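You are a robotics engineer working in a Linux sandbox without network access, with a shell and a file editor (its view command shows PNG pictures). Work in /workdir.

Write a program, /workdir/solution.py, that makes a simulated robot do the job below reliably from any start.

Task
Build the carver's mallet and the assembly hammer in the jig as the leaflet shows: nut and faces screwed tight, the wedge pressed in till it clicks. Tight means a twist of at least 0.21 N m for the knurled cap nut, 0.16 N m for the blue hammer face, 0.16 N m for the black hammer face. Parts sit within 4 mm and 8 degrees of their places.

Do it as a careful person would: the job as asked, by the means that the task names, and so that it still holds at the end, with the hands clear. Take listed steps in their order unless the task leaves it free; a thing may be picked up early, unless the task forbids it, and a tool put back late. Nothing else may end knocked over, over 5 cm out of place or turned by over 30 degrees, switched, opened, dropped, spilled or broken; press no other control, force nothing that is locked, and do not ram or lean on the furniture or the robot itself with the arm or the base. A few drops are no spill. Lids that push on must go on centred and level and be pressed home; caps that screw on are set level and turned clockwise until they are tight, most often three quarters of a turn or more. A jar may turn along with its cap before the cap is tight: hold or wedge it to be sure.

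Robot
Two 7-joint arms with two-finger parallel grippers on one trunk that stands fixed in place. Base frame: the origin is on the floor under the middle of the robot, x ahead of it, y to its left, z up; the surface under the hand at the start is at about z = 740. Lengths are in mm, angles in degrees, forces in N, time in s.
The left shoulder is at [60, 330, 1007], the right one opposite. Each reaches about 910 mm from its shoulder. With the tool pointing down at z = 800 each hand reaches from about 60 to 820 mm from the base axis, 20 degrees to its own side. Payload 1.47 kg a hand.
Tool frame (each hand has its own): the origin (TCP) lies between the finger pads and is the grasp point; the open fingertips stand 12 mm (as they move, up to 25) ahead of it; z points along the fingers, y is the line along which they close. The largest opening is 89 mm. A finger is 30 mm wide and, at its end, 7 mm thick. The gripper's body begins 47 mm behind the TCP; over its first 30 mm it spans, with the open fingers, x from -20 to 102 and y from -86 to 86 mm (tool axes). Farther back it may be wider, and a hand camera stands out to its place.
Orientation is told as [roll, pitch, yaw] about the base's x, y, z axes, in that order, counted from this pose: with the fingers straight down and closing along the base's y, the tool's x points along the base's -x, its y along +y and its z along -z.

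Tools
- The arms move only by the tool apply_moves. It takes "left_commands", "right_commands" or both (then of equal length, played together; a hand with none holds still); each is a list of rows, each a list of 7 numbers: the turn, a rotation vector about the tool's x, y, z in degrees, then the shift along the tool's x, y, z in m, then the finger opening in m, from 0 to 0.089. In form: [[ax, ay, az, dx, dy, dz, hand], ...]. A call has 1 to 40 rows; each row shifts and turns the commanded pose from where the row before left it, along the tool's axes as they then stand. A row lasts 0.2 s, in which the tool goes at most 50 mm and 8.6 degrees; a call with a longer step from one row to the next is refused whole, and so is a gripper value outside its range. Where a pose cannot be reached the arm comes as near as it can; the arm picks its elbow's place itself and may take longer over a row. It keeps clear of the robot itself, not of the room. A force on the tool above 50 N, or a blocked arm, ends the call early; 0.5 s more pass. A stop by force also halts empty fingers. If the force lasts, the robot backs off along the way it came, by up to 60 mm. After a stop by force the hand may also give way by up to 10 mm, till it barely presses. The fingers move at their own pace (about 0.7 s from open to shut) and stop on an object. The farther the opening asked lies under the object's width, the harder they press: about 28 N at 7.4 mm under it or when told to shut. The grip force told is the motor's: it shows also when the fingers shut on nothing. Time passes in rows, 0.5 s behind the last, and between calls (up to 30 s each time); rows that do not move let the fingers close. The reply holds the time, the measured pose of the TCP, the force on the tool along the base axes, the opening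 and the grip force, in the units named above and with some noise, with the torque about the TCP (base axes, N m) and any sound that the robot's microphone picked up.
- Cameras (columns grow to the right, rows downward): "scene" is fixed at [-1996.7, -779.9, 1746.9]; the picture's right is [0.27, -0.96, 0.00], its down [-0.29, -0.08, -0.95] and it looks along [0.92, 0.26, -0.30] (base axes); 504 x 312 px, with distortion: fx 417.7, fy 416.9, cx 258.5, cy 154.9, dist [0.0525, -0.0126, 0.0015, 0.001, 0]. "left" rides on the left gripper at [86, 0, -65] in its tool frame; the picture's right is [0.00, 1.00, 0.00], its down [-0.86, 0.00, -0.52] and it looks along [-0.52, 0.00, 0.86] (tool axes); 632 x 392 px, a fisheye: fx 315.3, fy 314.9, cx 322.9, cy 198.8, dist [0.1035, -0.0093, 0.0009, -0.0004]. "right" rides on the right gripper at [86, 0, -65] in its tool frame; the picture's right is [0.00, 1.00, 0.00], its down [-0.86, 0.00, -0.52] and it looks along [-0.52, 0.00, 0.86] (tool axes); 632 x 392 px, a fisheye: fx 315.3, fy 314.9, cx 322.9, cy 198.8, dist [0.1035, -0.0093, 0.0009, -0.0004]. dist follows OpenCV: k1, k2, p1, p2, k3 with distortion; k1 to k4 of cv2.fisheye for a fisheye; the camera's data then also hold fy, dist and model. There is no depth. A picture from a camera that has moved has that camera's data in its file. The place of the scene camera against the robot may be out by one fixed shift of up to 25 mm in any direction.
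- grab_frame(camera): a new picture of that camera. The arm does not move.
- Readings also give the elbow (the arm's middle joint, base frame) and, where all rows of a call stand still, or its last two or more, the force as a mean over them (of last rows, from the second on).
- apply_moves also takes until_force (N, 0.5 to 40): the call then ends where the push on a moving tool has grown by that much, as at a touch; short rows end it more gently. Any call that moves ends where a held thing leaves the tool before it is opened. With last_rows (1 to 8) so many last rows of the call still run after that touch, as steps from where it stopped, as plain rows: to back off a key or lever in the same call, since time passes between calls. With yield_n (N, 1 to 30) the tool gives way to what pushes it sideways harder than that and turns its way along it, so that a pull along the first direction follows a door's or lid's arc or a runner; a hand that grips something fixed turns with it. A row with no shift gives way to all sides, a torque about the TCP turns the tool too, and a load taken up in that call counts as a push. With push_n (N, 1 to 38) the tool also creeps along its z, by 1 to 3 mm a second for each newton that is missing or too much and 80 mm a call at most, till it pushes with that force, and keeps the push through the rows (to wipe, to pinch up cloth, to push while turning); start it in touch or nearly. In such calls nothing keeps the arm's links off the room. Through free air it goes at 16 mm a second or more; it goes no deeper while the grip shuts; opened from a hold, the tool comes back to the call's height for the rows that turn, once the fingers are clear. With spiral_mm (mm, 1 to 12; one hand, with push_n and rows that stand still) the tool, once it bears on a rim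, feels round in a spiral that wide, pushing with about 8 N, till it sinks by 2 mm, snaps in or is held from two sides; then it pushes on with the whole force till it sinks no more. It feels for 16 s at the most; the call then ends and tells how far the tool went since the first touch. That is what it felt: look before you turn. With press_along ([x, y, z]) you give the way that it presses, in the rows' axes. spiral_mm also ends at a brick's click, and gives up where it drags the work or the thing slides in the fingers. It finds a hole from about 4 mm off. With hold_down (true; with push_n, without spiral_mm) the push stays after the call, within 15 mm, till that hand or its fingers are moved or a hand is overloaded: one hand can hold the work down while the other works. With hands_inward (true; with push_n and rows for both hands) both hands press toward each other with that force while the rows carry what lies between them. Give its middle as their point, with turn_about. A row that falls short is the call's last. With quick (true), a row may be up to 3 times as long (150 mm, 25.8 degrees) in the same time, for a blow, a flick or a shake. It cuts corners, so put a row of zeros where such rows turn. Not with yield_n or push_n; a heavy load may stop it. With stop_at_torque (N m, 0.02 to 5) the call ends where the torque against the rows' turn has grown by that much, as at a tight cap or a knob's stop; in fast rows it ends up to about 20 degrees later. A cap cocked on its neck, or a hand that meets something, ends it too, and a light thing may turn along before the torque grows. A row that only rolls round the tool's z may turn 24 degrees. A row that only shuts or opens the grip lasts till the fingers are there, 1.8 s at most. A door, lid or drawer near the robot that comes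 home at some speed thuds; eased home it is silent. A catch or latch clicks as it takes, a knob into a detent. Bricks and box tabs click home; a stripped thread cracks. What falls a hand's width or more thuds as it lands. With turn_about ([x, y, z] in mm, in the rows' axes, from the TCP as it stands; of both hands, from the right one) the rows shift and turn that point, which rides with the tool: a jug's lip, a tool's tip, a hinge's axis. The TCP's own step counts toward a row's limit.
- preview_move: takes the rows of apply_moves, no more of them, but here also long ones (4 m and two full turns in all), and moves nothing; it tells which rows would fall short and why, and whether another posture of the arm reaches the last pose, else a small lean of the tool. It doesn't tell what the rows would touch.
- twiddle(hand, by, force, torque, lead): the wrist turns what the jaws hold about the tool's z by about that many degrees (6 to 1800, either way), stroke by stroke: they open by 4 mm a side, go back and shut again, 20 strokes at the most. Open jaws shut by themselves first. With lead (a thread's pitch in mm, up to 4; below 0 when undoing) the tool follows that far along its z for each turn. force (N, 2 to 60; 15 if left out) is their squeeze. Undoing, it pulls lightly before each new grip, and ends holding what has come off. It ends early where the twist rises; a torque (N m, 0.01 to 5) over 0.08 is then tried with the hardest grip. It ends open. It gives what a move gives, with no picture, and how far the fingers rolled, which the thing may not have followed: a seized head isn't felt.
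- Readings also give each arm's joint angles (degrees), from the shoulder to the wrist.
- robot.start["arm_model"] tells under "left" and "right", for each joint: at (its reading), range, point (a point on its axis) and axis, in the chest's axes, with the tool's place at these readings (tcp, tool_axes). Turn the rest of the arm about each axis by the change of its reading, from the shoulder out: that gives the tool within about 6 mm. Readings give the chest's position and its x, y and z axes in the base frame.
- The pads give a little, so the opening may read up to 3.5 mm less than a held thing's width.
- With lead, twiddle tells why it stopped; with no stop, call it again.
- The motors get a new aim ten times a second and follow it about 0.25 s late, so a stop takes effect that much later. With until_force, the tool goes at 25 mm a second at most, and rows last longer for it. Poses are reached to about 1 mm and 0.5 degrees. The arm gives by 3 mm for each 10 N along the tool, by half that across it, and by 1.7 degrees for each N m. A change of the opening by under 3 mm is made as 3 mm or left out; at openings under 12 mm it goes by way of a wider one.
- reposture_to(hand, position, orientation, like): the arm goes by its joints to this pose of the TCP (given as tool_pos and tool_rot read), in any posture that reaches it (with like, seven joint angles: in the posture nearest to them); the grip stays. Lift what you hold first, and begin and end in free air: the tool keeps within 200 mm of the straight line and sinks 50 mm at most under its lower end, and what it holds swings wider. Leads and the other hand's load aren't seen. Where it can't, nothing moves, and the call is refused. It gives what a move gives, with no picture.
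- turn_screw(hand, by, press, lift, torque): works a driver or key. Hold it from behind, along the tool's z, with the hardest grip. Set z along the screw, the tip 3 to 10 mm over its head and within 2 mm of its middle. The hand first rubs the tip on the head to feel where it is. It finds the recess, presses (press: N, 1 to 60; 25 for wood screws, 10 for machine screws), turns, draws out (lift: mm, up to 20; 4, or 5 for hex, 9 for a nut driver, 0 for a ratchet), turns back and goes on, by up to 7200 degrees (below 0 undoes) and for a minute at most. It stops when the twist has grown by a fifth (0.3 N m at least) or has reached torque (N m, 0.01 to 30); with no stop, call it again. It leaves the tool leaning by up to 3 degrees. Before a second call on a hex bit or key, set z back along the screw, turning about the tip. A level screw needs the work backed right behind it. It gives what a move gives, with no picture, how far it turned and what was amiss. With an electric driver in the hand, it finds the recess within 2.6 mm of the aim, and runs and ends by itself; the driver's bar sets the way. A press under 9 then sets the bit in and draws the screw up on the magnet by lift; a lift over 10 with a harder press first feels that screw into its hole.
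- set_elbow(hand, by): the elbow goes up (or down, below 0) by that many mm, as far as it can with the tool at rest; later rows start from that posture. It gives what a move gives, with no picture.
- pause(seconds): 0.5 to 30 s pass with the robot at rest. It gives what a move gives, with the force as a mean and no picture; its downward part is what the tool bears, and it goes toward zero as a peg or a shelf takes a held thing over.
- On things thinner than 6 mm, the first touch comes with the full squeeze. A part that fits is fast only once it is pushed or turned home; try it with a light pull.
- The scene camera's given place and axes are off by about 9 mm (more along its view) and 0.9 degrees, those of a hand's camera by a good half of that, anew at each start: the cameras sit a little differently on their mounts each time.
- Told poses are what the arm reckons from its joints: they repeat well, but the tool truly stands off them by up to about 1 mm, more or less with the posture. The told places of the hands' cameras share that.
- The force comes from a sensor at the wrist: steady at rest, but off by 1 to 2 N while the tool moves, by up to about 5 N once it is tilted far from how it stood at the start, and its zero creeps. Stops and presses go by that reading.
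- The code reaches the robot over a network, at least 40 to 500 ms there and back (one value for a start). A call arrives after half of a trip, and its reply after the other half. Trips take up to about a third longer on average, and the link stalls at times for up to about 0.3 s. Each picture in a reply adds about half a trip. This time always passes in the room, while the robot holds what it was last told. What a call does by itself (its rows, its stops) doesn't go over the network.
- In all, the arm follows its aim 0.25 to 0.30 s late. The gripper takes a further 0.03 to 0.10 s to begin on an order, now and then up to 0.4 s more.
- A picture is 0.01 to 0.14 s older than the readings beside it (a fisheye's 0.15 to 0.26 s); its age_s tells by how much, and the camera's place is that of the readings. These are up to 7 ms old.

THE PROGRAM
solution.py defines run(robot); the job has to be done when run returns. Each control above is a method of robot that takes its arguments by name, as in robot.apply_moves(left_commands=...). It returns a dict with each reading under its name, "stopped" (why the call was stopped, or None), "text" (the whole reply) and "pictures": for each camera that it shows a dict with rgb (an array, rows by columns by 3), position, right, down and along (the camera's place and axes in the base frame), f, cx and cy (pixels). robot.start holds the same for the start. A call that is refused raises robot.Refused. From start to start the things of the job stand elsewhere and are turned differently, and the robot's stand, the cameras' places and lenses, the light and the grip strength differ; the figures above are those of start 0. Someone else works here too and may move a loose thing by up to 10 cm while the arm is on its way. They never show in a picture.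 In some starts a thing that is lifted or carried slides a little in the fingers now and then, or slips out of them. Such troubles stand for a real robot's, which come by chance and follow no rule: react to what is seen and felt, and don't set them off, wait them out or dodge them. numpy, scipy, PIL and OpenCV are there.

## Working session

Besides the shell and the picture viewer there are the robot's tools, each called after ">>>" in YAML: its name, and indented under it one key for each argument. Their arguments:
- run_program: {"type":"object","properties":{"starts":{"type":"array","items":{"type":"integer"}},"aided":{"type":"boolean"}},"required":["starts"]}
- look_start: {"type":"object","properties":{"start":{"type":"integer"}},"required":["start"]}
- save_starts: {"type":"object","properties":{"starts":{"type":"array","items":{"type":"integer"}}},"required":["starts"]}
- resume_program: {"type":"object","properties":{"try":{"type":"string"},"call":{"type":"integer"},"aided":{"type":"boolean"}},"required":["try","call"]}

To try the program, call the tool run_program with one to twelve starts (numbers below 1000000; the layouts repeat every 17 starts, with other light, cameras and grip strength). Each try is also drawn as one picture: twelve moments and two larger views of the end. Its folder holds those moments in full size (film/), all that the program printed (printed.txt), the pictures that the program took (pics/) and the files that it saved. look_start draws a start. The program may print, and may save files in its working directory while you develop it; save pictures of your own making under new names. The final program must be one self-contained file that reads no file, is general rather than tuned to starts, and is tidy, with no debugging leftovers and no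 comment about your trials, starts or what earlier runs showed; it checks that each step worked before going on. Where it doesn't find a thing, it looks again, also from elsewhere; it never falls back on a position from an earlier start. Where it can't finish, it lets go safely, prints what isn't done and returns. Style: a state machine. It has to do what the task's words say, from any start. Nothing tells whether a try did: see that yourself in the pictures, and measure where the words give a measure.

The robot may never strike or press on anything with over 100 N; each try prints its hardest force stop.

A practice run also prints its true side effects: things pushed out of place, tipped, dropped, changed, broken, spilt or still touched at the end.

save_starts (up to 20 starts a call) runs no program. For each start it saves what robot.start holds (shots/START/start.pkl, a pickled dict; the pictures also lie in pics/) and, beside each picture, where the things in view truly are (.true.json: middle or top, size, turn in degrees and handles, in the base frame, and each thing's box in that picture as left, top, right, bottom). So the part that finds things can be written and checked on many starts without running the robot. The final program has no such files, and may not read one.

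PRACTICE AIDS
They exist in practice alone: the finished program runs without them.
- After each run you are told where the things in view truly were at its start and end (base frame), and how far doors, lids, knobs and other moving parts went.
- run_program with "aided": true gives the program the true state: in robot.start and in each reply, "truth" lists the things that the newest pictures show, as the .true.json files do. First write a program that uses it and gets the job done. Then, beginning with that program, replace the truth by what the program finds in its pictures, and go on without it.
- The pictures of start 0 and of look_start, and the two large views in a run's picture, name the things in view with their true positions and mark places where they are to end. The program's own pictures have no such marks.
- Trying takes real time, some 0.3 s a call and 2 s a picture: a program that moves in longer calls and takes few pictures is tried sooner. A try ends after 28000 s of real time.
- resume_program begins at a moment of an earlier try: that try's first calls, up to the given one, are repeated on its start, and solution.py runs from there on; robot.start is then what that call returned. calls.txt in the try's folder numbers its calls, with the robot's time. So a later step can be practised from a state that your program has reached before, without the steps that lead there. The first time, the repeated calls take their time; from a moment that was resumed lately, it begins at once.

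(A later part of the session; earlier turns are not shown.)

>>> run_program:
  starts: [122,123,124,125,126,127,128,129,130,131,132,133]
  aided: true

```text
start 122: the program ran to its end; ended at 1134 s after 685 calls; force stops 0; side effects: none; picture: runs/031_start122/film.png
truly, at the start (base frame, mm): round mallet handle middle [528.0, 186.0, 770.0], turned -85.0 degrees; brass cone middle [463.0, 471.0, 747.0], turned -102.0 degrees; brown head ring middle [636.0, 318.0, 746.0], turned -3.0 degrees; cream head ring middle [740.0, 354.0, 749.0], turned 68.0 degrees; red head ring middle [686.0, 490.0, 745.0], turned -147.0 degrees; yellow head ring middle [551.0, 376.0, 749.0], turned -16.0 degrees; black head ring middle [711.0, 186.0, 745.0], turned -80.0 degrees; orange head ring middle [477.0, 289.0, 748.0], turned -73.0 degrees; brass disc middle [402.0, 86.0, 744.0], turned -17.0 degrees; oval hammer handle middle [625.0, -182.0, 767.0], turned -103.0 degrees; oval steel collar middle [471.0, 72.0, 746.0], turned -121.0 degrees; banded hammer head middle [565.0, -338.0, 762.0], turned 21.0 degrees; knurled cap nut middle [438.0, -72.0, 750.0], turned -59.0 degrees; red wedge middle [462.0, -206.0, 747.0], turned -14.0 degrees; blue hammer face middle [815.0, -129.0, 752.0], turned 21.0 degrees; black hammer face middle [793.0, -212.0, 752.0], turned -121.0 degrees
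truly, at the end (base frame, mm): round mallet handle middle [670.0, 70.0, 869.0], turned 145.0 degrees; brass cone middle [670.0, 70.0, 877.0], turned -97.0 degrees; brown head ring middle [671.0, 70.0, 890.0], turned -45.0 degrees; cream head ring middle [670.0, 70.0, 905.0], turned 26.0 degrees; red head ring middle [670.0, 70.0, 919.0], turned 157.0 degrees; yellow head ring middle [670.0, 70.0, 933.0], turned -27.0 degrees; black head ring middle [671.0, 70.0, 947.0], turned -106.0 degrees; orange head ring middle [671.0, 70.0, 960.0], turned -54.0 degrees; brass disc middle [671.0, 70.0, 972.0], turned -73.0 degrees; oval hammer handle middle [575.0, -70.0, 870.0], turned -89.0 degrees; oval steel collar middle [575.0, -70.0, 938.0], turned -90.0 degrees; banded hammer head middle [575.0, -70.0, 966.0], turned 32.0 degrees; knurled cap nut middle [670.0, 70.0, 986.0], turned -24.0 degrees; red wedge middle [575.0, -70.0, 986.0], turned 90.0 degrees; blue hammer face middle [575.0, -127.0, 966.0], turned 180.0 degrees; black hammer face middle [575.0, -14.0, 966.0], turned 0.0 degrees
Both tools are built.

start 123: the program ran to its end; ended at 1437 s after 715 calls; force stops 0; side effects: none; picture: runs/031_start123/film.png
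truly, at the start (base frame, mm): round mallet handle middle [522.0, 180.0, 770.0], turned -91.0 degrees; brass cone middle [463.0, 363.0, 747.0], turned -113.0 degrees; brown head ring middle [362.0, 159.0, 746.0], turned 15.0 degrees; cream head ring middle [559.0, 506.0, 749.0], turned -112.0 degrees; red head ring middle [688.0, 197.0, 745.0], turned 68.0 degrees; yellow head ring middle [574.0, 289.0, 749.0], turned 59.0 degrees; black head ring middle [736.0, -8.0, 745.0], turned -11.0 degrees; orange head ring middle [347.0, 281.0, 748.0], turned -4.0 degrees; brass disc middle [372.0, 11.0, 744.0], turned -16.0 degrees; oval hammer handle middle [552.0, -185.0, 767.0], turned -81.0 degrees; oval steel collar middle [388.0, -87.0, 746.0], turned -135.0 degrees; banded hammer head middle [521.0, -367.0, 762.0], turned 12.0 degrees; knurled cap nut middle [421.0, 75.0, 750.0], turned 94.0 degrees; red wedge middle [717.0, -116.0, 747.0], turned 115.0 degrees; blue hammer face middle [425.0, -398.0, 752.0], turned -132.0 degrees; black hammer face middle [743.0, -281.0, 752.0], turned -128.0 degrees
truly, at the end (base frame, mm): round mallet handle middle [620.0, 71.0, 869.0], turned 153.0 degrees; brass cone middle [620.0, 70.0, 877.0], turned 78.0 degrees; brown head ring middle [620.0, 71.0, 890.0], turned -48.0 degrees; cream head ring middle [620.0, 70.0, 905.0], turned -146.0 degrees; red head ring middle [620.0, 71.0, 919.0], turned 50.0 degrees; yellow head ring middle [620.0, 71.0, 933.0], turned 101.0 degrees; black head ring middle [620.0, 71.0, 947.0], turned 46.0 degrees; orange head ring middle [620.0, 71.0, 960.0], turned 50.0 degrees; brass disc middle [620.0, 71.0, 972.0], turned -49.0 degrees; oval hammer handle middle [525.0, -69.0, 870.0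], turned -90.0 degrees; banded hammer head middle [525.0, -70.0, 966.0], turned 170.0 degrees; knurled cap nut middle [620.0, 71.0, 986.0], turned 175.0 degrees; red wedge middle [525.0, -69.0, 986.0], turned 91.0 degrees; blue hammer face middle [525.0, -126.0, 966.0], turned 0.0 degrees; black hammer face middle [525.0, -13.0, 966.0], turned -180.0 degrees; slotted block middle [420.0, -300.0, 752.0], turned -90.0 degrees
Setback: the right arm was stopped on its way: stopped in row 10 (right hand): the held thing left the tool; the commanded pose is now the measured one.
Setback: the hammer head is not seen in its place.
Both tools are built.

start 124: the program ran to its end; ended at 2027 s after 1008 calls; force stops 0; side effects: none; picture: runs/031_start124/film.png
truly, at the start (base frame, mm): round mallet handle middle [481.0, 111.0, 770.0], turned -80.0 degrees; brass cone middle [396.0, 439.0, 747.0], turned 175.0 degrees; brown head ring middle [578.0, 393.0, 746.0], turned -138.0 degrees; cream head ring middle [680.0, 359.0, 749.0], turned -54.0 degrees; red head ring middle [353.0, 305.0, 745.0], turned -33.0 degrees; yellow head ring middle [505.0, 216.0, 749.0], turned -103.0 degrees; black head ring middle [526.0, 312.0, 745.0], turned -3.0 degrees; orange head ring middle [443.0, 350.0, 748.0], turned 8.0 degrees; brass disc middle [658.0, 125.0, 744.0], turned 78.0 degrees; oval hammer handle middle [648.0, -236.0, 767.0], turned -91.0 degrees; oval steel collar middle [793.0, -58.0, 746.0], turned -50.0 degrees; banded hammer head middle [504.0, -374.0, 762.0], turned 42.0 degrees; knurled cap nut middle [368.0, 227.0, 750.0], turned -74.0 degrees; red wedge middle [619.0, -403.0, 747.0], turned 145.0 degrees; blue hammer face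 middle [697.0, -411.0, 752.0], turned 127.0 degrees; black hammer face middle [585.0, -322.0, 752.0], turned -91.0 degrees
truly, at the end (base frame, mm): round mallet handle middle [620.0, 21.0, 869.0], turned 154.0 degrees; brass cone middle [620.0, 21.0, 877.0], turned -172.0 degrees; brown head ring middle [620.0, 20.0, 890.0], turned 160.0 degrees; cream head ring middle [620.0, 20.0, 905.0], turned -86.0 degrees; red head ring middle [620.0, 21.0, 919.0], turned -141.0 degrees; yellow head ring middle [620.0, 20.0, 933.0], turned -165.0 degrees; black head ring middle [620.0, 21.0, 947.0], turned -75.0 degrees; orange head ring middle [620.0, 20.0, 960.0], turned -84.0 degrees; brass disc middle [620.0, 20.0, 972.0], turned 76.0 degrees; oval hammer handle middle [525.0, -120.0, 870.0], turned -89.0 degrees; banded hammer head middle [525.0, -121.0, 966.0], turned 158.0 degrees; knurled cap nut middle [620.0, 21.0, 986.0], turned 70.0 degrees; red wedge middle [525.0, -120.0, 986.0], turned 91.0 degrees; blue hammer face middle [525.0, -177.0, 966.0], turned -180.0 degrees; black hammer face middle [525.0, -64.0, 966.0], turned -180.0 degrees; slotted block middle [420.0, -350.0, 752.0], turned -90.0 degrees
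Setback: the left arm was stopped on its way: stopped in row 10 (left hand): the held thing left the tool; the commanded pose is now the measured one.
Setback: the cap nut does not go in.
Setback: the hammer head is not seen in its place.
Setback: the black face is not in the fingers.
Setback: the left arm was stopped on its way: stopped in row 1 (left hand): the held thing left the tool; the commanded pose is now the measured one.
Both tools are built.

start 125: the program ran to its end; ended at 1346 s after 749 calls; force stops 0; side effects: none; picture: runs/031_start125/film.png
truly, at the start (base frame, mm): round mallet handle middle [527.0, 228.0, 770.0], turned -88.0 degrees; brass cone middle [546.0, 299.0, 747.0], turned -17.0 degrees; brown head ring middle [582.0, 419.0, 746.0], turned 160.0 degrees; cream head ring middle [428.0, 408.0, 749.0], turned 2.0 degrees; red head ring middle [427.0, 320.0, 745.0], turned 176.0 degrees; yellow head ring middle [711.0, 87.0, 749.0], turned -3.0 degrees; black head ring middle [741.0, 185.0, 745.0], turned -27.0 degrees; orange head ring middle [672.0, 440.0, 748.0], turned -168.0 degrees; brass disc middle [365.0, 128.0, 744.0], turned -8.0 degrees; oval hammer handle middle [586.0, -147.0, 767.0], turned -93.0 degrees; oval steel collar middle [406.0, -82.0, 746.0], turned 33.0 degrees; banded hammer head middle [531.0, -279.0, 762.0], turned 43.0 degrees; knurled cap nut middle [417.0, 50.0, 750.0], turned -44.0 degrees; red wedge middle [430.0, -151.0, 747.0], turned -97.0 degrees; blue hammer face middle [604.0, -412.0, 752.0], turned 86.0 degrees; black hammer face middle [650.0, -267.0, 752.0], turned -114.0 degrees
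truly, at the end (base frame, mm): round mallet handle middle [620.0, 120.0, 869.0], turned 152.0 degrees; brass cone middle [620.0, 120.0, 877.0], turned -66.0 degrees; brown head ring middle [620.0, 121.0, 890.0], turned 36.0 degrees; cream head ring middle [620.0, 120.0, 905.0], turned -46.0 degrees; red head ring middle [620.0, 121.0, 919.0], turned -142.0 degrees; yellow head ring middle [620.0, 121.0, 933.0], turned 85.0 degrees; black head ring middle [620.0, 121.0, 947.0], turned -28.0 degrees; orange head ring middle [620.0, 121.0, 960.0], turned 159.0 degrees; brass disc middle [619.0, 121.0, 972.0], turned -59.0 degrees; oval hammer handle middle [525.0, -20.0, 870.0], turned -90.0 degrees; banded hammer head middle [525.0, -21.0, 966.0], turned 167.0 degrees; knurled cap nut middle [620.0, 121.0, 986.0], turned 19.0 degrees; red wedge middle [525.0, -20.0, 986.0], turned 90.0 degrees; blue hammer face middle [525.0, -77.0, 966.0], turned -180.0 degrees; black hammer face middle [524.0, 36.0, 966.0], turned -180.0 degrees
Setback: the left arm was stopped on its way: stopped in row 4 (left hand): the held thing left the tool; the commanded pose is now the measured one.
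Setback: the hammer head is not seen in its place.
Both tools are built.

start 126: the program ran to its end; ended at 1116 s after 670 calls; force stops 0; side effects: none; picture: runs/031_start126/film.png
truly, at the start (base frame, mm): round mallet handle middle [384.0, 129.0, 770.0], turned -87.0 degrees; brass cone middle [332.0, 268.0, 747.0], turned 164.0 degrees; brown head ring middle [364.0, 453.0, 746.0], turned 4.0 degrees; cream head ring middle [672.0, 32.0, 749.0], turned -109.0 degrees; red head ring middle [256.0, 263.0, 745.0], turned -110.0 degrees; yellow head ring middle [620.0, 118.0, 749.0], turned 158.0 degrees; black head ring middle [457.0, 239.0, 745.0], turned -74.0 degrees; orange head ring middle [535.0, 356.0, 748.0], turned -15.0 degrees; brass disc middle [321.0, 46.0, 744.0], turned 77.0 degrees; oval hammer handle middle [433.0, -214.0, 767.0], turned -92.0 degrees; oval steel collar middle [277.0, -276.0, 746.0], turned 22.0 degrees; banded hammer head middle [437.0, -359.0, 762.0], turned 30.0 degrees; knurled cap nut middle [314.0, -40.0, 750.0], turned -115.0 degrees; red wedge middle [358.0, -290.0, 747.0], turned 59.0 degrees; blue hammer face middle [532.0, -470.0, 752.0], turned 96.0 degrees; black hammer face middle [564.0, -280.0, 752.0], turned -90.0 degrees
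truly, at the end (base frame, mm): round mallet handle middle [520.0, 20.0, 869.0], turned 117.0 degrees; brass cone middle [520.0, 21.0, 877.0], turned 125.0 degrees; brown head ring middle [520.0, 20.0, 890.0], turned -80.0 degrees; cream head ring middle [520.0, 20.0, 905.0], turned 151.0 degrees; red head ring middle [520.0, 21.0, 919.0], turned -165.0 degrees; yellow head ring middle [520.0, 20.0, 933.0], turned 150.0 degrees; black head ring middle [520.0, 20.0, 947.0], turned -53.0 degrees; orange head ring middle [520.0, 20.0, 960.0], turned -23.0 degrees; brass disc middle [520.0, 21.0, 972.0], turned 23.0 degrees; oval hammer handle middle [425.0, -120.0, 870.0], turned 92.0 degrees; banded hammer head middle [424.0, -120.0, 966.0], turned 1.0 degrees; knurled cap nut middle [520.0, 20.0, 986.0], turned -44.0 degrees; red wedge middle [424.0, -120.0, 986.0], turned -86.0 degrees; blue hammer face middle [425.0, -177.0, 966.0], turned -179.0 degrees; black hammer face middle [424.0, -64.0, 966.0], turned -179.0 degrees; slotted block middle [320.0, -350.0, 752.0], turned -90.0 degrees
Both tools are built.

start 127: the program ran to its end; ended at 1192 s after 635 calls; force stops 0; side effects: none; picture: runs/031_start127/film.png
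truly, at the start (base frame, mm): round mallet handle middle [552.0, 78.0, 770.0], turned -97.0 degrees; brass cone middle [501.0, 421.0, 747.0], turned -69.0 degrees; brown head ring middle [751.0, 321.0, 746.0], turned 20.0 degrees; cream head ring middle [773.0, 1.0, 749.0], turned -85.0 degrees; red head ring middle [471.0, 193.0, 745.0], turned -109.0 degrees; yellow head ring middle [776.0, -142.0, 749.0], turned -66.0 degrees; black head ring middle [595.0, 239.0, 745.0], turned -131.0 degrees; orange head ring middle [747.0, 133.0, 748.0], turned -18.0 degrees; brass disc middle [463.0, -16.0, 744.0], turned -29.0 degrees; oval hammer handle middle [540.0, -274.0, 767.0], turned -102.0 degrees; oval steel collar middle [447.0, -186.0, 746.0], turned 148.0 degrees; banded hammer head middle [554.0, -402.0, 762.0], turned 24.0 degrees; knurled cap nut middle [468.0, -95.0, 750.0], turned 98.0 degrees; red wedge middle [653.0, -572.0, 747.0], turned 121.0 degrees; blue hammer face middle [686.0, -474.0, 752.0], turned 83.0 degrees; black hammer face middle [706.0, -391.0, 752.0], turned -102.0 degrees
truly, at the end (base frame, mm): round mallet handle middle [670.0, -29.0, 869.0], turned -80.0 degrees; brass cone middle [670.0, -29.0, 877.0], turned -79.0 degrees; brown head ring middle [670.0, -29.0, 890.0], turned -20.0 degrees; cream head ring middle [670.0, -29.0, 905.0], turned 115.0 degrees; red head ring middle [670.0, -30.0, 919.0], turned -90.0 degrees; yellow head ring middle [670.0, -29.0, 933.0], turned -76.0 degrees; black head ring middle [670.0, -29.0, 947.0], turned -142.0 degrees; orange head ring middle [670.0, -29.0, 960.0], turned -44.0 degrees; brass disc middle [670.0, -29.0, 972.0], turned -9.0 degrees; oval hammer handle middle [575.0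, -170.0, 870.0], turned -89.0 degrees; oval steel collar middle [575.0, -170.0, 938.0], turned -90.0 degrees; banded hammer head middle [575.0, -170.0, 966.0], turned 17.0 degrees; knurled cap nut middle [670.0, -29.0, 986.0], turned 137.0 degrees; red wedge middle [575.0, -170.0, 986.0], turned 91.0 degrees; blue hammer face middle [575.0, -226.0, 966.0], turned 180.0 degrees; black hammer face middle [575.0, -114.0, 966.0], turned 180.0 degrees
Both tools are built.

start 128: the program ran to its end; ended at 2286 s after 1311 calls; force stops 0; side effects: none; picture: runs/031_start128/film.png
truly, at the start (base frame, mm): round mallet handle middle [473.0, 140.0, 770.0], turned -87.0 degrees; brass cone middle [346.0, 17.0, 747.0], turned -146.0 degrees; brown head ring middle [320.0, 266.0, 746.0], turned -117.0 degrees; cream head ring middle [643.0, 172.0, 749.0], turned 128.0 degrees; red head ring middle [468.0, 374.0, 745.0], turned -149.0 degrees; yellow head ring middle [555.0, 216.0, 749.0], turned -90.0 degrees; black head ring middle [569.0, 301.0, 745.0], turned -32.0 degrees; orange head ring middle [453.0, 233.0, 748.0], turned 34.0 degrees; brass disc middle [311.0, 118.0, 744.0], turned -172.0 degrees; oval hammer handle middle [431.0, -225.0, 767.0], turned -80.0 degrees; oval steel collar middle [669.0, -132.0, 746.0], turned -102.0 degrees; banded hammer head middle [458.0, -370.0, 762.0], turned 23.0 degrees; knurled cap nut middle [348.0, -85.0, 750.0], turned 108.0 degrees; red wedge middle [472.0, -489.0, 747.0], turned -134.0 degrees; blue hammer face middle [721.0, -373.0, 752.0], turned -153.0 degrees; black hammer face middle [664.0, -269.0, 752.0], turned -93.0 degrees
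truly, at the end (base frame, mm): round mallet handle middle [570.0, 20.0, 869.0], turned 134.0 degrees; brass cone middle [570.0, 20.0, 877.0], turned -169.0 degrees; brown head ring middle [569.0, 20.0, 890.0], turned -140.0 degrees; cream head ring middle [570.0, 20.0, 905.0], turned 166.0 degrees; red head ring middle [570.0, 20.0, 919.0], turned -140.0 degrees; yellow head ring middle [570.0, 20.0, 933.0], turned -67.0 degrees; black head ring middle [570.0, 21.0, 947.0], turned -39.0 degrees; orange head ring middle [570.0, 21.0, 960.0], turned 72.0 degrees; brass disc middle [570.0, 20.0, 972.0], turned 121.0 degrees; oval hammer handle middle [475.0, -120.0, 870.0], turned 92.0 degrees; banded hammer head middle [475.0, -120.0, 966.0], turned -132.0 degrees; knurled cap nut middle [570.0, 20.0, 986.0], turned -161.0 degrees; red wedge middle [475.0, -120.0, 986.0], turned 91.0 degrees; blue hammer face middle [475.0, -176.0, 966.0], turned -180.0 degrees; black hammer face middle [475.0, -64.0, 966.0], turned 0.0 degrees; slotted block middle [370.0, -350.0, 752.0], turned -90.0 degrees
Setback: the hammer head is not seen in its place.
Setback: the thread of the black face has not caught.
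Setback: the thread of the black face has not caught.
Setback: the thread of the black face has not caught.
Setback: the thread of the black face has not caught.
Setback: the thread of the black face has not caught.
Setback: the thread of the black face has not caught.
Both tools are built.

start 129: the program ran to its end; ended at 1013 s after 604 calls; force stops 0; side effects: none; picture: runs/031_start129/film.png
truly, at the start (base frame, mm): round mallet handle middle [525.0, 167.0, 770.0], turned -80.0 degrees; brass cone middle [403.0, 438.0, 747.0], turned 102.0 degrees; brown head ring middle [477.0, 478.0, 746.0], turned 128.0 degrees; cream head ring middle [505.0, 354.0, 749.0], turned 106.0 degrees; red head ring middle [393.0, 297.0, 745.0], turned -151.0 degrees; yellow head ring middle [667.0, 279.0, 749.0], turned -159.0 degrees; black head ring middle [668.0, 409.0, 745.0], turned -150.0 degrees; orange head ring middle [506.0, 258.0, 748.0], turned 169.0 degrees; brass disc middle [358.0, 213.0, 744.0], turned 105.0 degrees; oval hammer handle middle [495.0, -192.0, 767.0], turned -94.0 degrees; oval steel collar middle [740.0, -96.0, 746.0], turned -114.0 degrees; banded hammer head middle [506.0, -309.0, 762.0], turned 7.0 degrees; knurled cap nut middle [361.0, -114.0, 750.0], turned -29.0 degrees; red wedge middle [396.0, 68.0, 747.0], turned 65.0 degrees; blue hammer face middle [692.0, -307.0, 752.0], turned 47.0 degrees; black hammer face middle [590.0, -311.0, 752.0], turned -101.0 degrees
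truly, at the end (base frame, mm): round mallet handle middle [620.0, 70.0, 869.0], turned 152.0 degrees; brass cone middle [620.0, 70.0, 877.0], turned 52.0 degrees; brown head ring middle [620.0, 71.0, 890.0], turned 33.0 degrees; cream head ring middle [620.0, 71.0, 905.0], turned 26.0 degrees; red head ring middle [620.0, 70.0, 919.0], turned -111.0 degrees; yellow head ring middle [620.0, 70.0, 933.0], turned 152.0 degrees; black head ring middle [620.0, 71.0, 947.0], turned 175.0 degrees; orange head ring middle [620.0, 70.0, 960.0], turned 180.0 degrees; brass disc middle [619.0, 71.0, 972.0], turned 160.0 degrees; oval hammer handle middle [525.0, -70.0, 870.0], turned -88.0 degrees; banded hammer head middle [525.0, -70.0, 966.0], turned 172.0 degrees; knurled cap nut middle [620.0, 70.0, 986.0], turned 83.0 degrees; red wedge middle [525.0, -70.0, 986.0], turned 92.0 degrees; blue hammer face middle [525.0, -126.0, 966.0], turned 0.0 degrees; black hammer face middle [525.0, -14.0, 966.0], turned 0.0 degrees; slotted block middle [420.0, -300.0, 752.0], turned -90.0 degrees
Both tools are built.

start 130: the program ran to its end; ended at 1317 s after 624 calls; force stops 0; side effects: none; picture: runs/031_start130/film.png
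truly, at the start (base frame, mm): round mallet handle middle [472.0, 130.0, 770.0], turned -91.0 degrees; brass cone middle [346.0, 224.0, 747.0], turned -162.0 degrees; brown head ring middle [456.0, 398.0, 746.0], turned 113.0 degrees; cream head ring middle [713.0, -55.0, 749.0], turned 11.0 degrees; red head ring middle [305.0, 148.0, 745.0], turned 87.0 degrees; yellow head ring middle [357.0, 25.0, 749.0], turned -144.0 degrees; black head ring middle [659.0, 169.0, 745.0], turned -90.0 degrees; orange head ring middle [552.0, 247.0, 748.0], turned 121.0 degrees; brass disc middle [301.0, -69.0, 744.0], turned -84.0 degrees; oval hammer handle middle [472.0, -234.0, 767.0], turned -110.0 degrees; oval steel collar middle [390.0, -74.0, 746.0], turned 161.0 degrees; banded hammer head middle [492.0, -397.0, 762.0], turned 9.0 degrees; knurled cap nut middle [299.0, -149.0, 750.0], turned 103.0 degrees; red wedge middle [301.0, -384.0, 747.0], turned 42.0 degrees; blue hammer face middle [716.0, -425.0, 752.0], turned 2.0 degrees; black hammer face middle [643.0, -258.0, 752.0], turned -130.0 degrees
truly, at the end (base frame, mm): round mallet handle middle [570.0, 21.0, 869.0], turned 133.0 degrees; brass cone middle [570.0, 21.0, 877.0], turned 176.0 degrees; brown head ring middle [570.0, 21.0, 890.0], turned 47.0 degrees; cream head ring middle [570.0, 21.0, 905.0], turned 126.0 degrees; red head ring middle [570.0, 20.0, 919.0], turned 21.0 degrees; yellow head ring middle [570.0, 20.0, 933.0], turned -179.0 degrees; black head ring middle [570.0, 20.0, 947.0], turned -111.0 degrees; orange head ring middle [570.0, 20.0, 960.0], turned 131.0 degrees; brass disc middle [570.0, 20.0, 972.0], turned -30.0 degrees; oval hammer handle middle [475.0, -120.0,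 870.0], turned 92.0 degrees; banded hammer head middle [475.0, -120.0, 966.0], turned -83.0 degrees; knurled cap nut middle [570.0, 20.0, 986.0], turned -163.0 degrees; red wedge middle [475.0, -120.0, 986.0], turned 93.0 degrees; blue hammer face middle [475.0, -176.0, 966.0], turned 0.0 degrees; black hammer face middle [475.0, -64.0, 966.0], turned -180.0 degrees; slotted block middle [370.0, -350.0, 752.0], turned -90.0 degrees
Both tools are built.

start 131: the program ran to its end; ended at 1382 s after 808 calls; force stops 0; side effects: none; picture: runs/031_start131/film.png
truly, at the start (base frame, mm): round mallet handle middle [572.0, 75.0, 770.0], turned -79.0 degrees; brass cone middle [750.0, 44.0, 747.0], turned -8.0 degrees; brown head ring middle [613.0, 366.0, 746.0], turned -122.0 degrees; cream head ring middle [790.0, -33.0, 749.0], turned 3.0 degrees; red head ring middle [573.0, 268.0, 745.0], turned -94.0 degrees; yellow head ring middle [597.0, 169.0, 749.0], turned -178.0 degrees; black head ring middle [660.0, 252.0, 745.0], turned -21.0 degrees; orange head ring middle [748.0, 296.0, 748.0], turned 165.0 degrees; brass disc middle [449.0, -81.0, 744.0], turned -36.0 degrees; oval hammer handle middle [604.0, -262.0, 767.0], turned -92.0 degrees; oval steel collar middle [741.0, -461.0, 746.0], turned 7.0 degrees; banded hammer head middle [587.0, -390.0, 762.0], turned 38.0 degrees; knurled cap nut middle [428.0, 186.0, 750.0], turned 52.0 degrees; red wedge middle [787.0, -330.0, 747.0], turned 96.0 degrees; blue hammer face middle [498.0, -524.0, 752.0], turned 173.0 degrees; black hammer face middle [675.0, -359.0, 752.0], turned -88.0 degrees
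truly, at the end (base frame, mm): round mallet handle middle [670.0, -29.0, 869.0], turned -80.0 degrees; brass cone middle [670.0, -29.0, 877.0], turned 25.0 degrees; brown head ring middle [670.0, -29.0, 890.0], turned -180.0 degrees; cream head ring middle [670.0, -29.0, 905.0], turned -159.0 degrees; red head ring middle [670.0, -29.0, 919.0], turned -106.0 degrees; yellow head ring middle [670.0, -29.0, 933.0], turned 155.0 degrees; black head ring middle [670.0, -29.0, 947.0], turned -64.0 degrees; orange head ring middle [670.0, -29.0, 960.0], turned 123.0 degrees; brass disc middle [670.0, -29.0, 972.0], turned -34.0 degrees; oval hammer handle middle [575.0, -169.0, 870.0], turned -89.0 degrees; oval steel collar middle [575.0, -169.0, 938.0], turned 90.0 degrees; banded hammer head middle [575.0, -170.0, 966.0], turned 167.0 degrees; red wedge middle [575.0, -169.0, 986.0], turned 89.0 degrees; blue hammer face middle [575.0, -226.0, 966.0], turned -180.0 degrees; black hammer face middle [575.0, -113.0, 966.0], turned -180.0 degrees; slotted block middle [470.0, -400.0, 752.0], turned -90.0 degrees
Setback: the hammer head is not seen in its place.
Setback: the right arm was stopped on its way: stopped in row 7 (right hand): the held thing left the tool; the commanded pose is now the measured one.
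Setback: the black face is not in the fingers.
Both tools are built.

start 132: the program ran to its end; ended at 1498 s after 795 calls; force stops 0; side effects: none; picture: runs/031_start132/film.png
truly, at the start (base frame, mm): round mallet handle middle [522.0, 230.0, 770.0], turned -91.0 degrees; brass cone middle [391.0, 81.0, 747.0], turned 104.0 degrees; brown head ring middle [708.0, 319.0, 746.0], turned -107.0 degrees; cream head ring middle [761.0, -43.0, 749.0], turned -152.0 degrees; red head ring middle [598.0, 325.0, 745.0], turned 176.0 degrees; yellow head ring middle [465.0, 453.0, 749.0], turned -63.0 degrees; black head ring middle [618.0, 446.0, 745.0], turned -83.0 degrees; orange head ring middle [371.0, 538.0, 748.0], turned -169.0 degrees; brass disc middle [456.0, 314.0, 744.0], turned 37.0 degrees; oval hammer handle middle [499.0, -131.0, 767.0], turned -96.0 degrees; oval steel collar middle [393.0, 156.0, 746.0], turned -44.0 degrees; banded hammer head middle [511.0, -258.0, 762.0], turned 13.0 degrees; knurled cap nut middle [402.0, -30.0, 750.0], turned 127.0 degrees; red wedge middle [589.0, -232.0, 747.0], turned -3.0 degrees; blue hammer face middle [586.0, -323.0, 752.0], turned -6.0 degrees; black hammer face middle [726.0, -198.0, 752.0], turned -75.0 degrees
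truly, at the end (base frame, mm): round mallet handle middle [620.0, 121.0, 869.0], turned 153.0 degrees; brass cone middle [620.0, 120.0, 877.0], turned -6.0 degrees; brown head ring middle [620.0, 121.0, 890.0], turned 162.0 degrees; cream head ring middle [620.0, 121.0, 905.0], turned 145.0 degrees; red head ring middle [620.0, 120.0, 919.0], turned 175.0 degrees; yellow head ring middle [620.0, 120.0, 933.0], turned -138.0 degrees; black head ring middle [620.0, 120.0, 947.0], turned -114.0 degrees; orange head ring middle [620.0, 120.0, 960.0], turned 84.0 degrees; brass disc middle [620.0, 120.0, 972.0], turned 90.0 degrees; oval hammer handle middle [525.0, -20.0, 870.0], turned -90.0 degrees; banded hammer head middle [525.0, -20.0, 966.0], turned 174.0 degrees; knurled cap nut middle [620.0, 121.0, 986.0], turned 167.0 degrees; red wedge middle [525.0, -20.0, 986.0], turned 89.0 degrees; blue hammer face middle [525.0, -76.0, 966.0], turned 0.0 degrees; black hammer face middle [525.0, 36.0, 966.0], turned -180.0 degrees
Setback: the left arm was stopped on its way: stopped in row 16 (left hand): the held thing left the tool; the commanded pose is now the measured one.
Setback: the cap nut is not in the fingers.
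Setback: the cap nut does not go in.
Both tools are built.

start 133: the program ran to its end; ended at 1770 s after 872 calls; force stops 0; side effects: none; picture: runs/031_start133/film.png
truly, at the start (base frame, mm): round mallet handle middle [547.0, 138.0, 770.0], turned -91.0 degrees; brass cone middle [617.0, 316.0, 747.0], turned 72.0 degrees; brown head ring middle [694.0, 257.0, 746.0], turned -65.0 degrees; cream head ring middle [388.0, 362.0, 749.0], turned -64.0 degrees; red head ring middle [489.0, 270.0, 745.0], turned -80.0 degrees; yellow head ring middle [715.0, 117.0, 749.0], turned -6.0 degrees; black head ring middle [616.0, 234.0, 745.0], turned -178.0 degrees; orange head ring middle [726.0, -101.0, 748.0], turned -105.0 degrees; brass disc middle [396.0, 21.0, 744.0], turned 175.0 degrees; oval hammer handle middle [484.0, -244.0, 767.0], turned -91.0 degrees; oval steel collar middle [377.0, 257.0, 746.0], turned 99.0 degrees; banded hammer head middle [510.0, -408.0, 762.0], turned 39.0 degrees; knurled cap nut middle [529.0, 203.0, 750.0], turned 92.0 degrees; red wedge middle [594.0, -379.0, 747.0], turned -109.0 degrees; blue hammer face middle [676.0, -247.0, 752.0], turned 82.0 degrees; black hammer face middle [712.0, -330.0, 752.0], turned -61.0 degrees
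truly, at the end (base frame, mm): round mallet handle middle [620.0, 21.0, 869.0], turned 153.0 degrees; brass cone middle [620.0, 21.0, 877.0], turned 54.0 degrees; brown head ring middle [620.0, 21.0, 890.0], turned -98.0 degrees; cream head ring middle [620.0, 21.0, 905.0], turned 61.0 degrees; red head ring middle [620.0, 20.0, 919.0], turned -53.0 degrees; yellow head ring middle [620.0, 21.0, 933.0], turned -24.0 degrees; black head ring middle [620.0, 21.0, 947.0], turned 165.0 degrees; orange head ring middle [620.0, 21.0, 960.0], turned -111.0 degrees; brass disc middle [620.0, 21.0, 972.0], turned 142.0 degrees; oval hammer handle middle [525.0, -120.0, 870.0], turned -89.0 degrees; banded hammer head middle [525.0, -120.0, 966.0], turned 169.0 degrees; knurled cap nut middle [620.0, 21.0, 986.0], turned 15.0 degrees; red wedge middle [525.0, -120.0, 986.0], turned 91.0 degrees; blue hammer face middle [525.0, -177.0, 966.0], turned 180.0 degrees; black hammer face middle [525.0, -64.0, 966.0], turned 0.0 degrees; slotted block middle [420.0, -350.0, 752.0], turned -90.0 degrees
Setback: the left arm was stopped on its way: stopped in row 10 (left hand): the held thing left the tool; the commanded pose is now the measured one.
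Setback: the cap nut is not in the fingers.
Setback: the collar is not in the fingers.
Setback: the hammer head is not seen in its place.
Both tools are built.
```

```bash
cd /workdir; ls
```

```text
a5.py
a6.py
a7.py
a8.py
a9.py
ba0.pkl
ba0.py
cal0.pkl
cal1.pkl
cal5.pkl
cam.py
dev.py
drops
ds.py
dv.py
e1.py
e10.py
e11.py
e12.py
e13.py
e14.py
e15.py
e2.py
e3.py
e4.py
e5.py
e6.py
e7.py
e8.py
e9.py
ed.py
ev.sh
final.py
final_029.py
hops.pkl
kin.py
layouts.pkl
layouts.py
lean.pkl
lg.sh
lk.pkl
meet.pkl
mem.pkl
mk.py
mkdrops.py
mock.py
mont.py
o0
o1
o1.txt
o2.txt
o3.txt
o4.txt
pics
runs
shots
sm.sh
solution.py
src
src_v5
src_v6
src_v7
src_v8
start0
sv.py
t.py
t1.py
t10.py
t11.py
t12.py
t13.py
t14.py
t15.py
t16.py
t17.py
t18.py
t19.py
t2.py
t20.py
t21.py
t22.py
t23.py
t24.py
t25.py
t26.py
t3.py
t4.py
t5.py
t6.py
t7.py
t8.py
tab.py
tdet.py
tdet2.py
tfall.py
tfall2.py
tfar.py
tm.py
tmeet.py
tmem.py
tplan.py
trisk.py
tseat.py
ttrav.py
v
x1.py
x2.py
x3.py
x_drop.py
x_drop2.py
x_inj.py
x_jam.py
x_mix.py
x_regrip.py
x_wig.py
xlib.py
```

```bash
cd /workdir; cat ev.sh lg.sh final.py; ls -d */ ; ./ev.sh 031_start128 | head -60
```

```text
#!/bin/bash
# ev.sh runprefix : events per run
for d in runs/$1*; do echo "--- $d"; awk '/^== /{s=$2" "$3" "$4; if(n>2)print "attempts",p,n; n=0} /left to go/{n++;p=s} /in hand/{h=$0} /SLID/{print s,h} /twists|DROP|located|SETBACK|lean|pressed|REFUSED|Traceback|Error/{print s,$0} /heard/{sub(/ .*heard/," heard");print s,$0}' $d/log.txt | sed -E 's/ +/ /g; s/# //' | cut -c1-170 | head -${2:-30}; done
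#!/bin/bash
# lg.sh rundir from-regex [to-regex] [width]
sed -n "/$2/,/${3:-ZZZZ}/p" runs/$1/log.txt | sed -E "s/stops so far: [0-9]+, the hardest at [0-9]+ N//; s/\((left|right) hand\): the force on the tool changed by as much as was asked.*/FORCE/; s/; the commanded pose.*//; s/'//g; s/ +/ /g; s/until_force/uf/; s/stopped in row/STOP/" | cut -c1-${4:-170}
# final build: src/*.py without note() lines, with checks
import glob,re,ast,builtins
s=''.join(open(f).read() for f in sorted(glob.glob('src/*.py')))
s=re.sub(r'(?m)^ *note\(.*\n','',s).rstrip('\n')+'\n'
t=ast.parse(s);open('solution.py','w').write(s)
print(len(s.splitlines()),'lines; long:',[i+1 for i,l in enumerate(s.splitlines()) if len(l)>120],'note' ,re.findall(r'.*\bnote\(.*',s))
loads={n.id for n in ast.walk(t) if isinstance(n,ast.Name) and isinstance(n.ctx,ast.Load)}
attrs={n.attr for n in ast.walk(t) if isinstance(n,ast.Attribute) and isinstance(n.ctx,ast.Load)}
stores={n.id for n in ast.walk(t) if isinstance(n,ast.Name) and isinstance(n.ctx,ast.Store)}|{n.name for n in ast.walk(t) if isinstance(n,(ast.FunctionDef,ast.ClassDef))}|{(a.asname or a.name) for n in ast.walk(t) if isinstance(n,(ast.Import,ast.ImportFrom)) for a in n.names}
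args={n.arg for n in ast.walk(t) if isinstance(n,ast.arg)}|{n.name for n in ast.walk(t) if isinstance(n,ast.ExceptHandler)}
print('unused',sorted(stores-loads-attrs-{'_','__init__'}),'attrs',sorted({n.attr for n in ast.walk(t) if isinstance(n,ast.Attribute) and isinstance(n.ctx,ast.Store)}-attrs))
print('undefined',sorted(loads-stores-args-set(dir(builtins))))
for f in ast.walk(t):
    if isinstance(f,ast.FunctionDef):
        L={n.id for n in ast.walk(f) if isinstance(n,ast.Name) and isinstance(n.ctx,ast.Load)}
        u=({n.id for n in ast.walk(f) if isinstance(n,ast.Name) and isinstance(n.ctx,ast.Store)}|{a.arg for a in f.args.args})-L-{'_','self'}
        if u:print('  local',f.name,u)
drops/
pics/
runs/
shots/
src/
src_v5/
src_v6/
src_v7/
src_v8/
start0/
v/
--- runs/031_start128
screw cap nut twists [0.12 0.14 0.13 0.15 0.18 0.17 0.18 0.22 0.21 0.22 0.26] to go -33.303 [-0.34 0.38 0.25]
screw cap nut twists [0.22 0.16 0.22 0.26 0.18 0.16 0.19 0.2 0.25 0.19 0.17] to go -77.103 [-0.32 0.16 0.16]
screw cap nut twists [0.25 0.29 0.23 0.16 0.22 0.26 0.17 0.16 0.22 0.27 0.19] to go -120.903 [0.1 0.63 0.18]
let_go hammer head SETBACK the hammer head is not seen in its place
search hammer head located hammer head 0.833 [ 475.56 -119.95 966.72] tilt 179.731 2
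search hammer head located hammer head 0.822 [ 475.52 -119.87 965.9 ] tilt 0.096 5
press wedge right 542 heard: snap
press wedge right pressed [ 4.18 1.82 -0.48]
steady black face lean [ 1.56 -0.29 0.89] [ 0.16 0.43 -0.28] 0.76
screw black face SETBACK the thread of the black face has not caught
bring black face in hand [-2.23 0.38 0.96] [-0.22 7.33 0.02] 0.791
search black face located black face 0.935 [ 341.15 -100.75 752.91] tilt 0.0 2
search black face located black face 0.86 [ 341.03 -100.47 752.06] tilt 0.442 5
steady black face lean [ 1.71 -1.08 0.98] [ 0.36 0.45 -0.76] 0.729
screw black face SETBACK the thread of the black face has not caught
search black face located black face 0.907 [ 341.92 -102. 754.55] tilt 1.864 2
search black face located black face 0.804 [ 341.75 -101.57 751.94] tilt 0.884 5
steady black face lean [ 1.38 -1.31 0.87] [ 0.4 0.42 -0.58] 0.747
screw black face SETBACK the thread of the black face has not caught
search black face located black face 0.907 [ 342.56 -102.09 752.91] tilt 0.0 2
search black face located black face 0.767 [ 342.43 -101.83 752.11] tilt 0.869 5
steady black face lean [ 1.58 -1.16 0.8 ] [ 0.37 0.45 -0.13] 0.758
screw black face SETBACK the thread of the black face has not caught
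search black face located black face 0.956 [ 343.53 -102.42 752.91] tilt 0.0 2
search black face located black face 0.814 [ 343.33 -102.11 751.76] tilt 0.716 5
steady black face lean [ 1.31 -1.38 0.83] [ 0.43 0.38 -0.12] 0.747
screw black face SETBACK the thread of the black face has not caught
search black face located black face 0.988 [ 343.96 -103.69 752.91] tilt 0.0 2
search black face located black face 0.798 [ 343.92 -103.44 751.99] tilt 0.9 5
steady black face lean [ 1.58 -1.54 0.71] [ 0.46 0.41 -0.53] 0.75
```

```bash
cd /workdir; cat src/55_spanner.py
```

```text
class Spanner:
    """A hand that turns its load on a thread. Angles count clockwise from the start of a stroke."""

    def __init__(self, arm, reach):
        self.arm, self.reach = arm, reach
        self.axis = reach.pose @ shift(z=2.5)
        self.stroke = reach.stroke - 5
        self.idle_twists = []
        self.stops = 0

    @property
    def to_go(self):
        return 360 * self.arm.load.seat.turns - self.arm.load.turned

    @property
    def angle(self):
        return 100 - heading((inverse(self.axis) @ self.arm.pose @ self.arm.load_pose @ turn(Z, 100))[:, 0])

    def wrench(self):
        """The two sideways forces and the twist that the wrist feels, in the thread's axes."""
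        force, lever = self.arm.reading("contact_force"), (place(self.arm.pose) - place(self.axis)) / 1000
        moment = self.arm.reading("moment") + np.cross(lever, force)
        return np.r_[force @ self.axis[:3, :2], moment @ self.axis[:3, 2]]

    def swing(self, angle, pace, *first_steps, **options):
        count, load, start = int(abs(angle) / pace) + 1, self.arm.load_pose, self.angle
        step = load @ turn(Z, -angle / count) @ inverse(load)
        stopped = self.arm.play([*first_steps] + [step] * count, quick=pace > 8, **options)
        self.stops += bool(stopped and "torque" not in stopped)
        if self.stops > 2:
            raise Setback(f"the hand was stopped as it turned: {stopped}")
        self.arm.load.turned += max(self.angle - start, 0)

    def catch(self):
        """Starts the thread under a slight push, and tries with a light pull whether it holds."""
        arm, outward = self.arm, self.axis[:3, 2]
        self.swing(self.stroke, 8, **arm.pushing(4.5))
        note("caught at", place(inverse(self.axis) @ arm.pose @ arm.load_pose), self.wrench())
        stopped = arm.glide(moved(arm.pose, 32 * outward), speed=10, until_force=7)
        return bool(stopped) or dot(arm.idle_force - arm.reading("contact_force"), outward) > 3

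    def release(self):
        """Opens the fingers; returns the wrench that went with them."""
        held = self.wrench()
        self.arm.grip(self.reach.opening)
        return held - self.wrench()

    def go_back(self):
        arm, grip = self.arm, self.reach.grip
        arm.load_pose = inverse(grip.pose)
        self.swing(-self.angle, 23, inverse(arm.pose) @ self.axis @ turn(Z, -self.angle) @ grip.pose)
        self.idle_twists.append(self.wrench()[2])

    def run_on(self):
        """A stroke with a light grip; returns whether it got stiff. A sideways force tells where the axis truly is."""
        self.go_back()
        self.arm.asked = self.reach.grip.width - 4.5
        pace = 8 if self.to_go < self.stroke + 60 else 23 if self.reach.grip.pose[2, 2] < -0.999 else 12
        self.swing(self.stroke - self.angle, pace, np.eye(4), stop_at_torque=0.18)
        if self.arm.opening < self.arm.asked + 2:
            raise Setback(f"the {self.arm.load.name} is not on its thread")
        strain = self.release()
        self.axis = self.axis @ shift(*np.clip(0.15 * strain[:2], -1, 1))
        note("stroke", strain, self.angle, self.to_go)
        return strain[2] > 0.07 or self.angle < self.stroke - 10

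    def tighten(self, enough):
        """Small steps with the hardest grip, till the twist is enough or the fingers slide; returns the twist."""
        self.go_back()
        self.arm.grip(0)
        felt = []
        while len(felt) < 2 or (len(felt) < 11 and 0.08 < max(felt) < enough):
            self.swing(4.0, 8)
            felt.append(self.wrench()[2] - np.median(self.idle_twists))
        note("twists", np.array(felt), "to go", self.to_go, self.wrench())
        return max(felt) if length(self.release()[:2]) < 10 else 0.0
```

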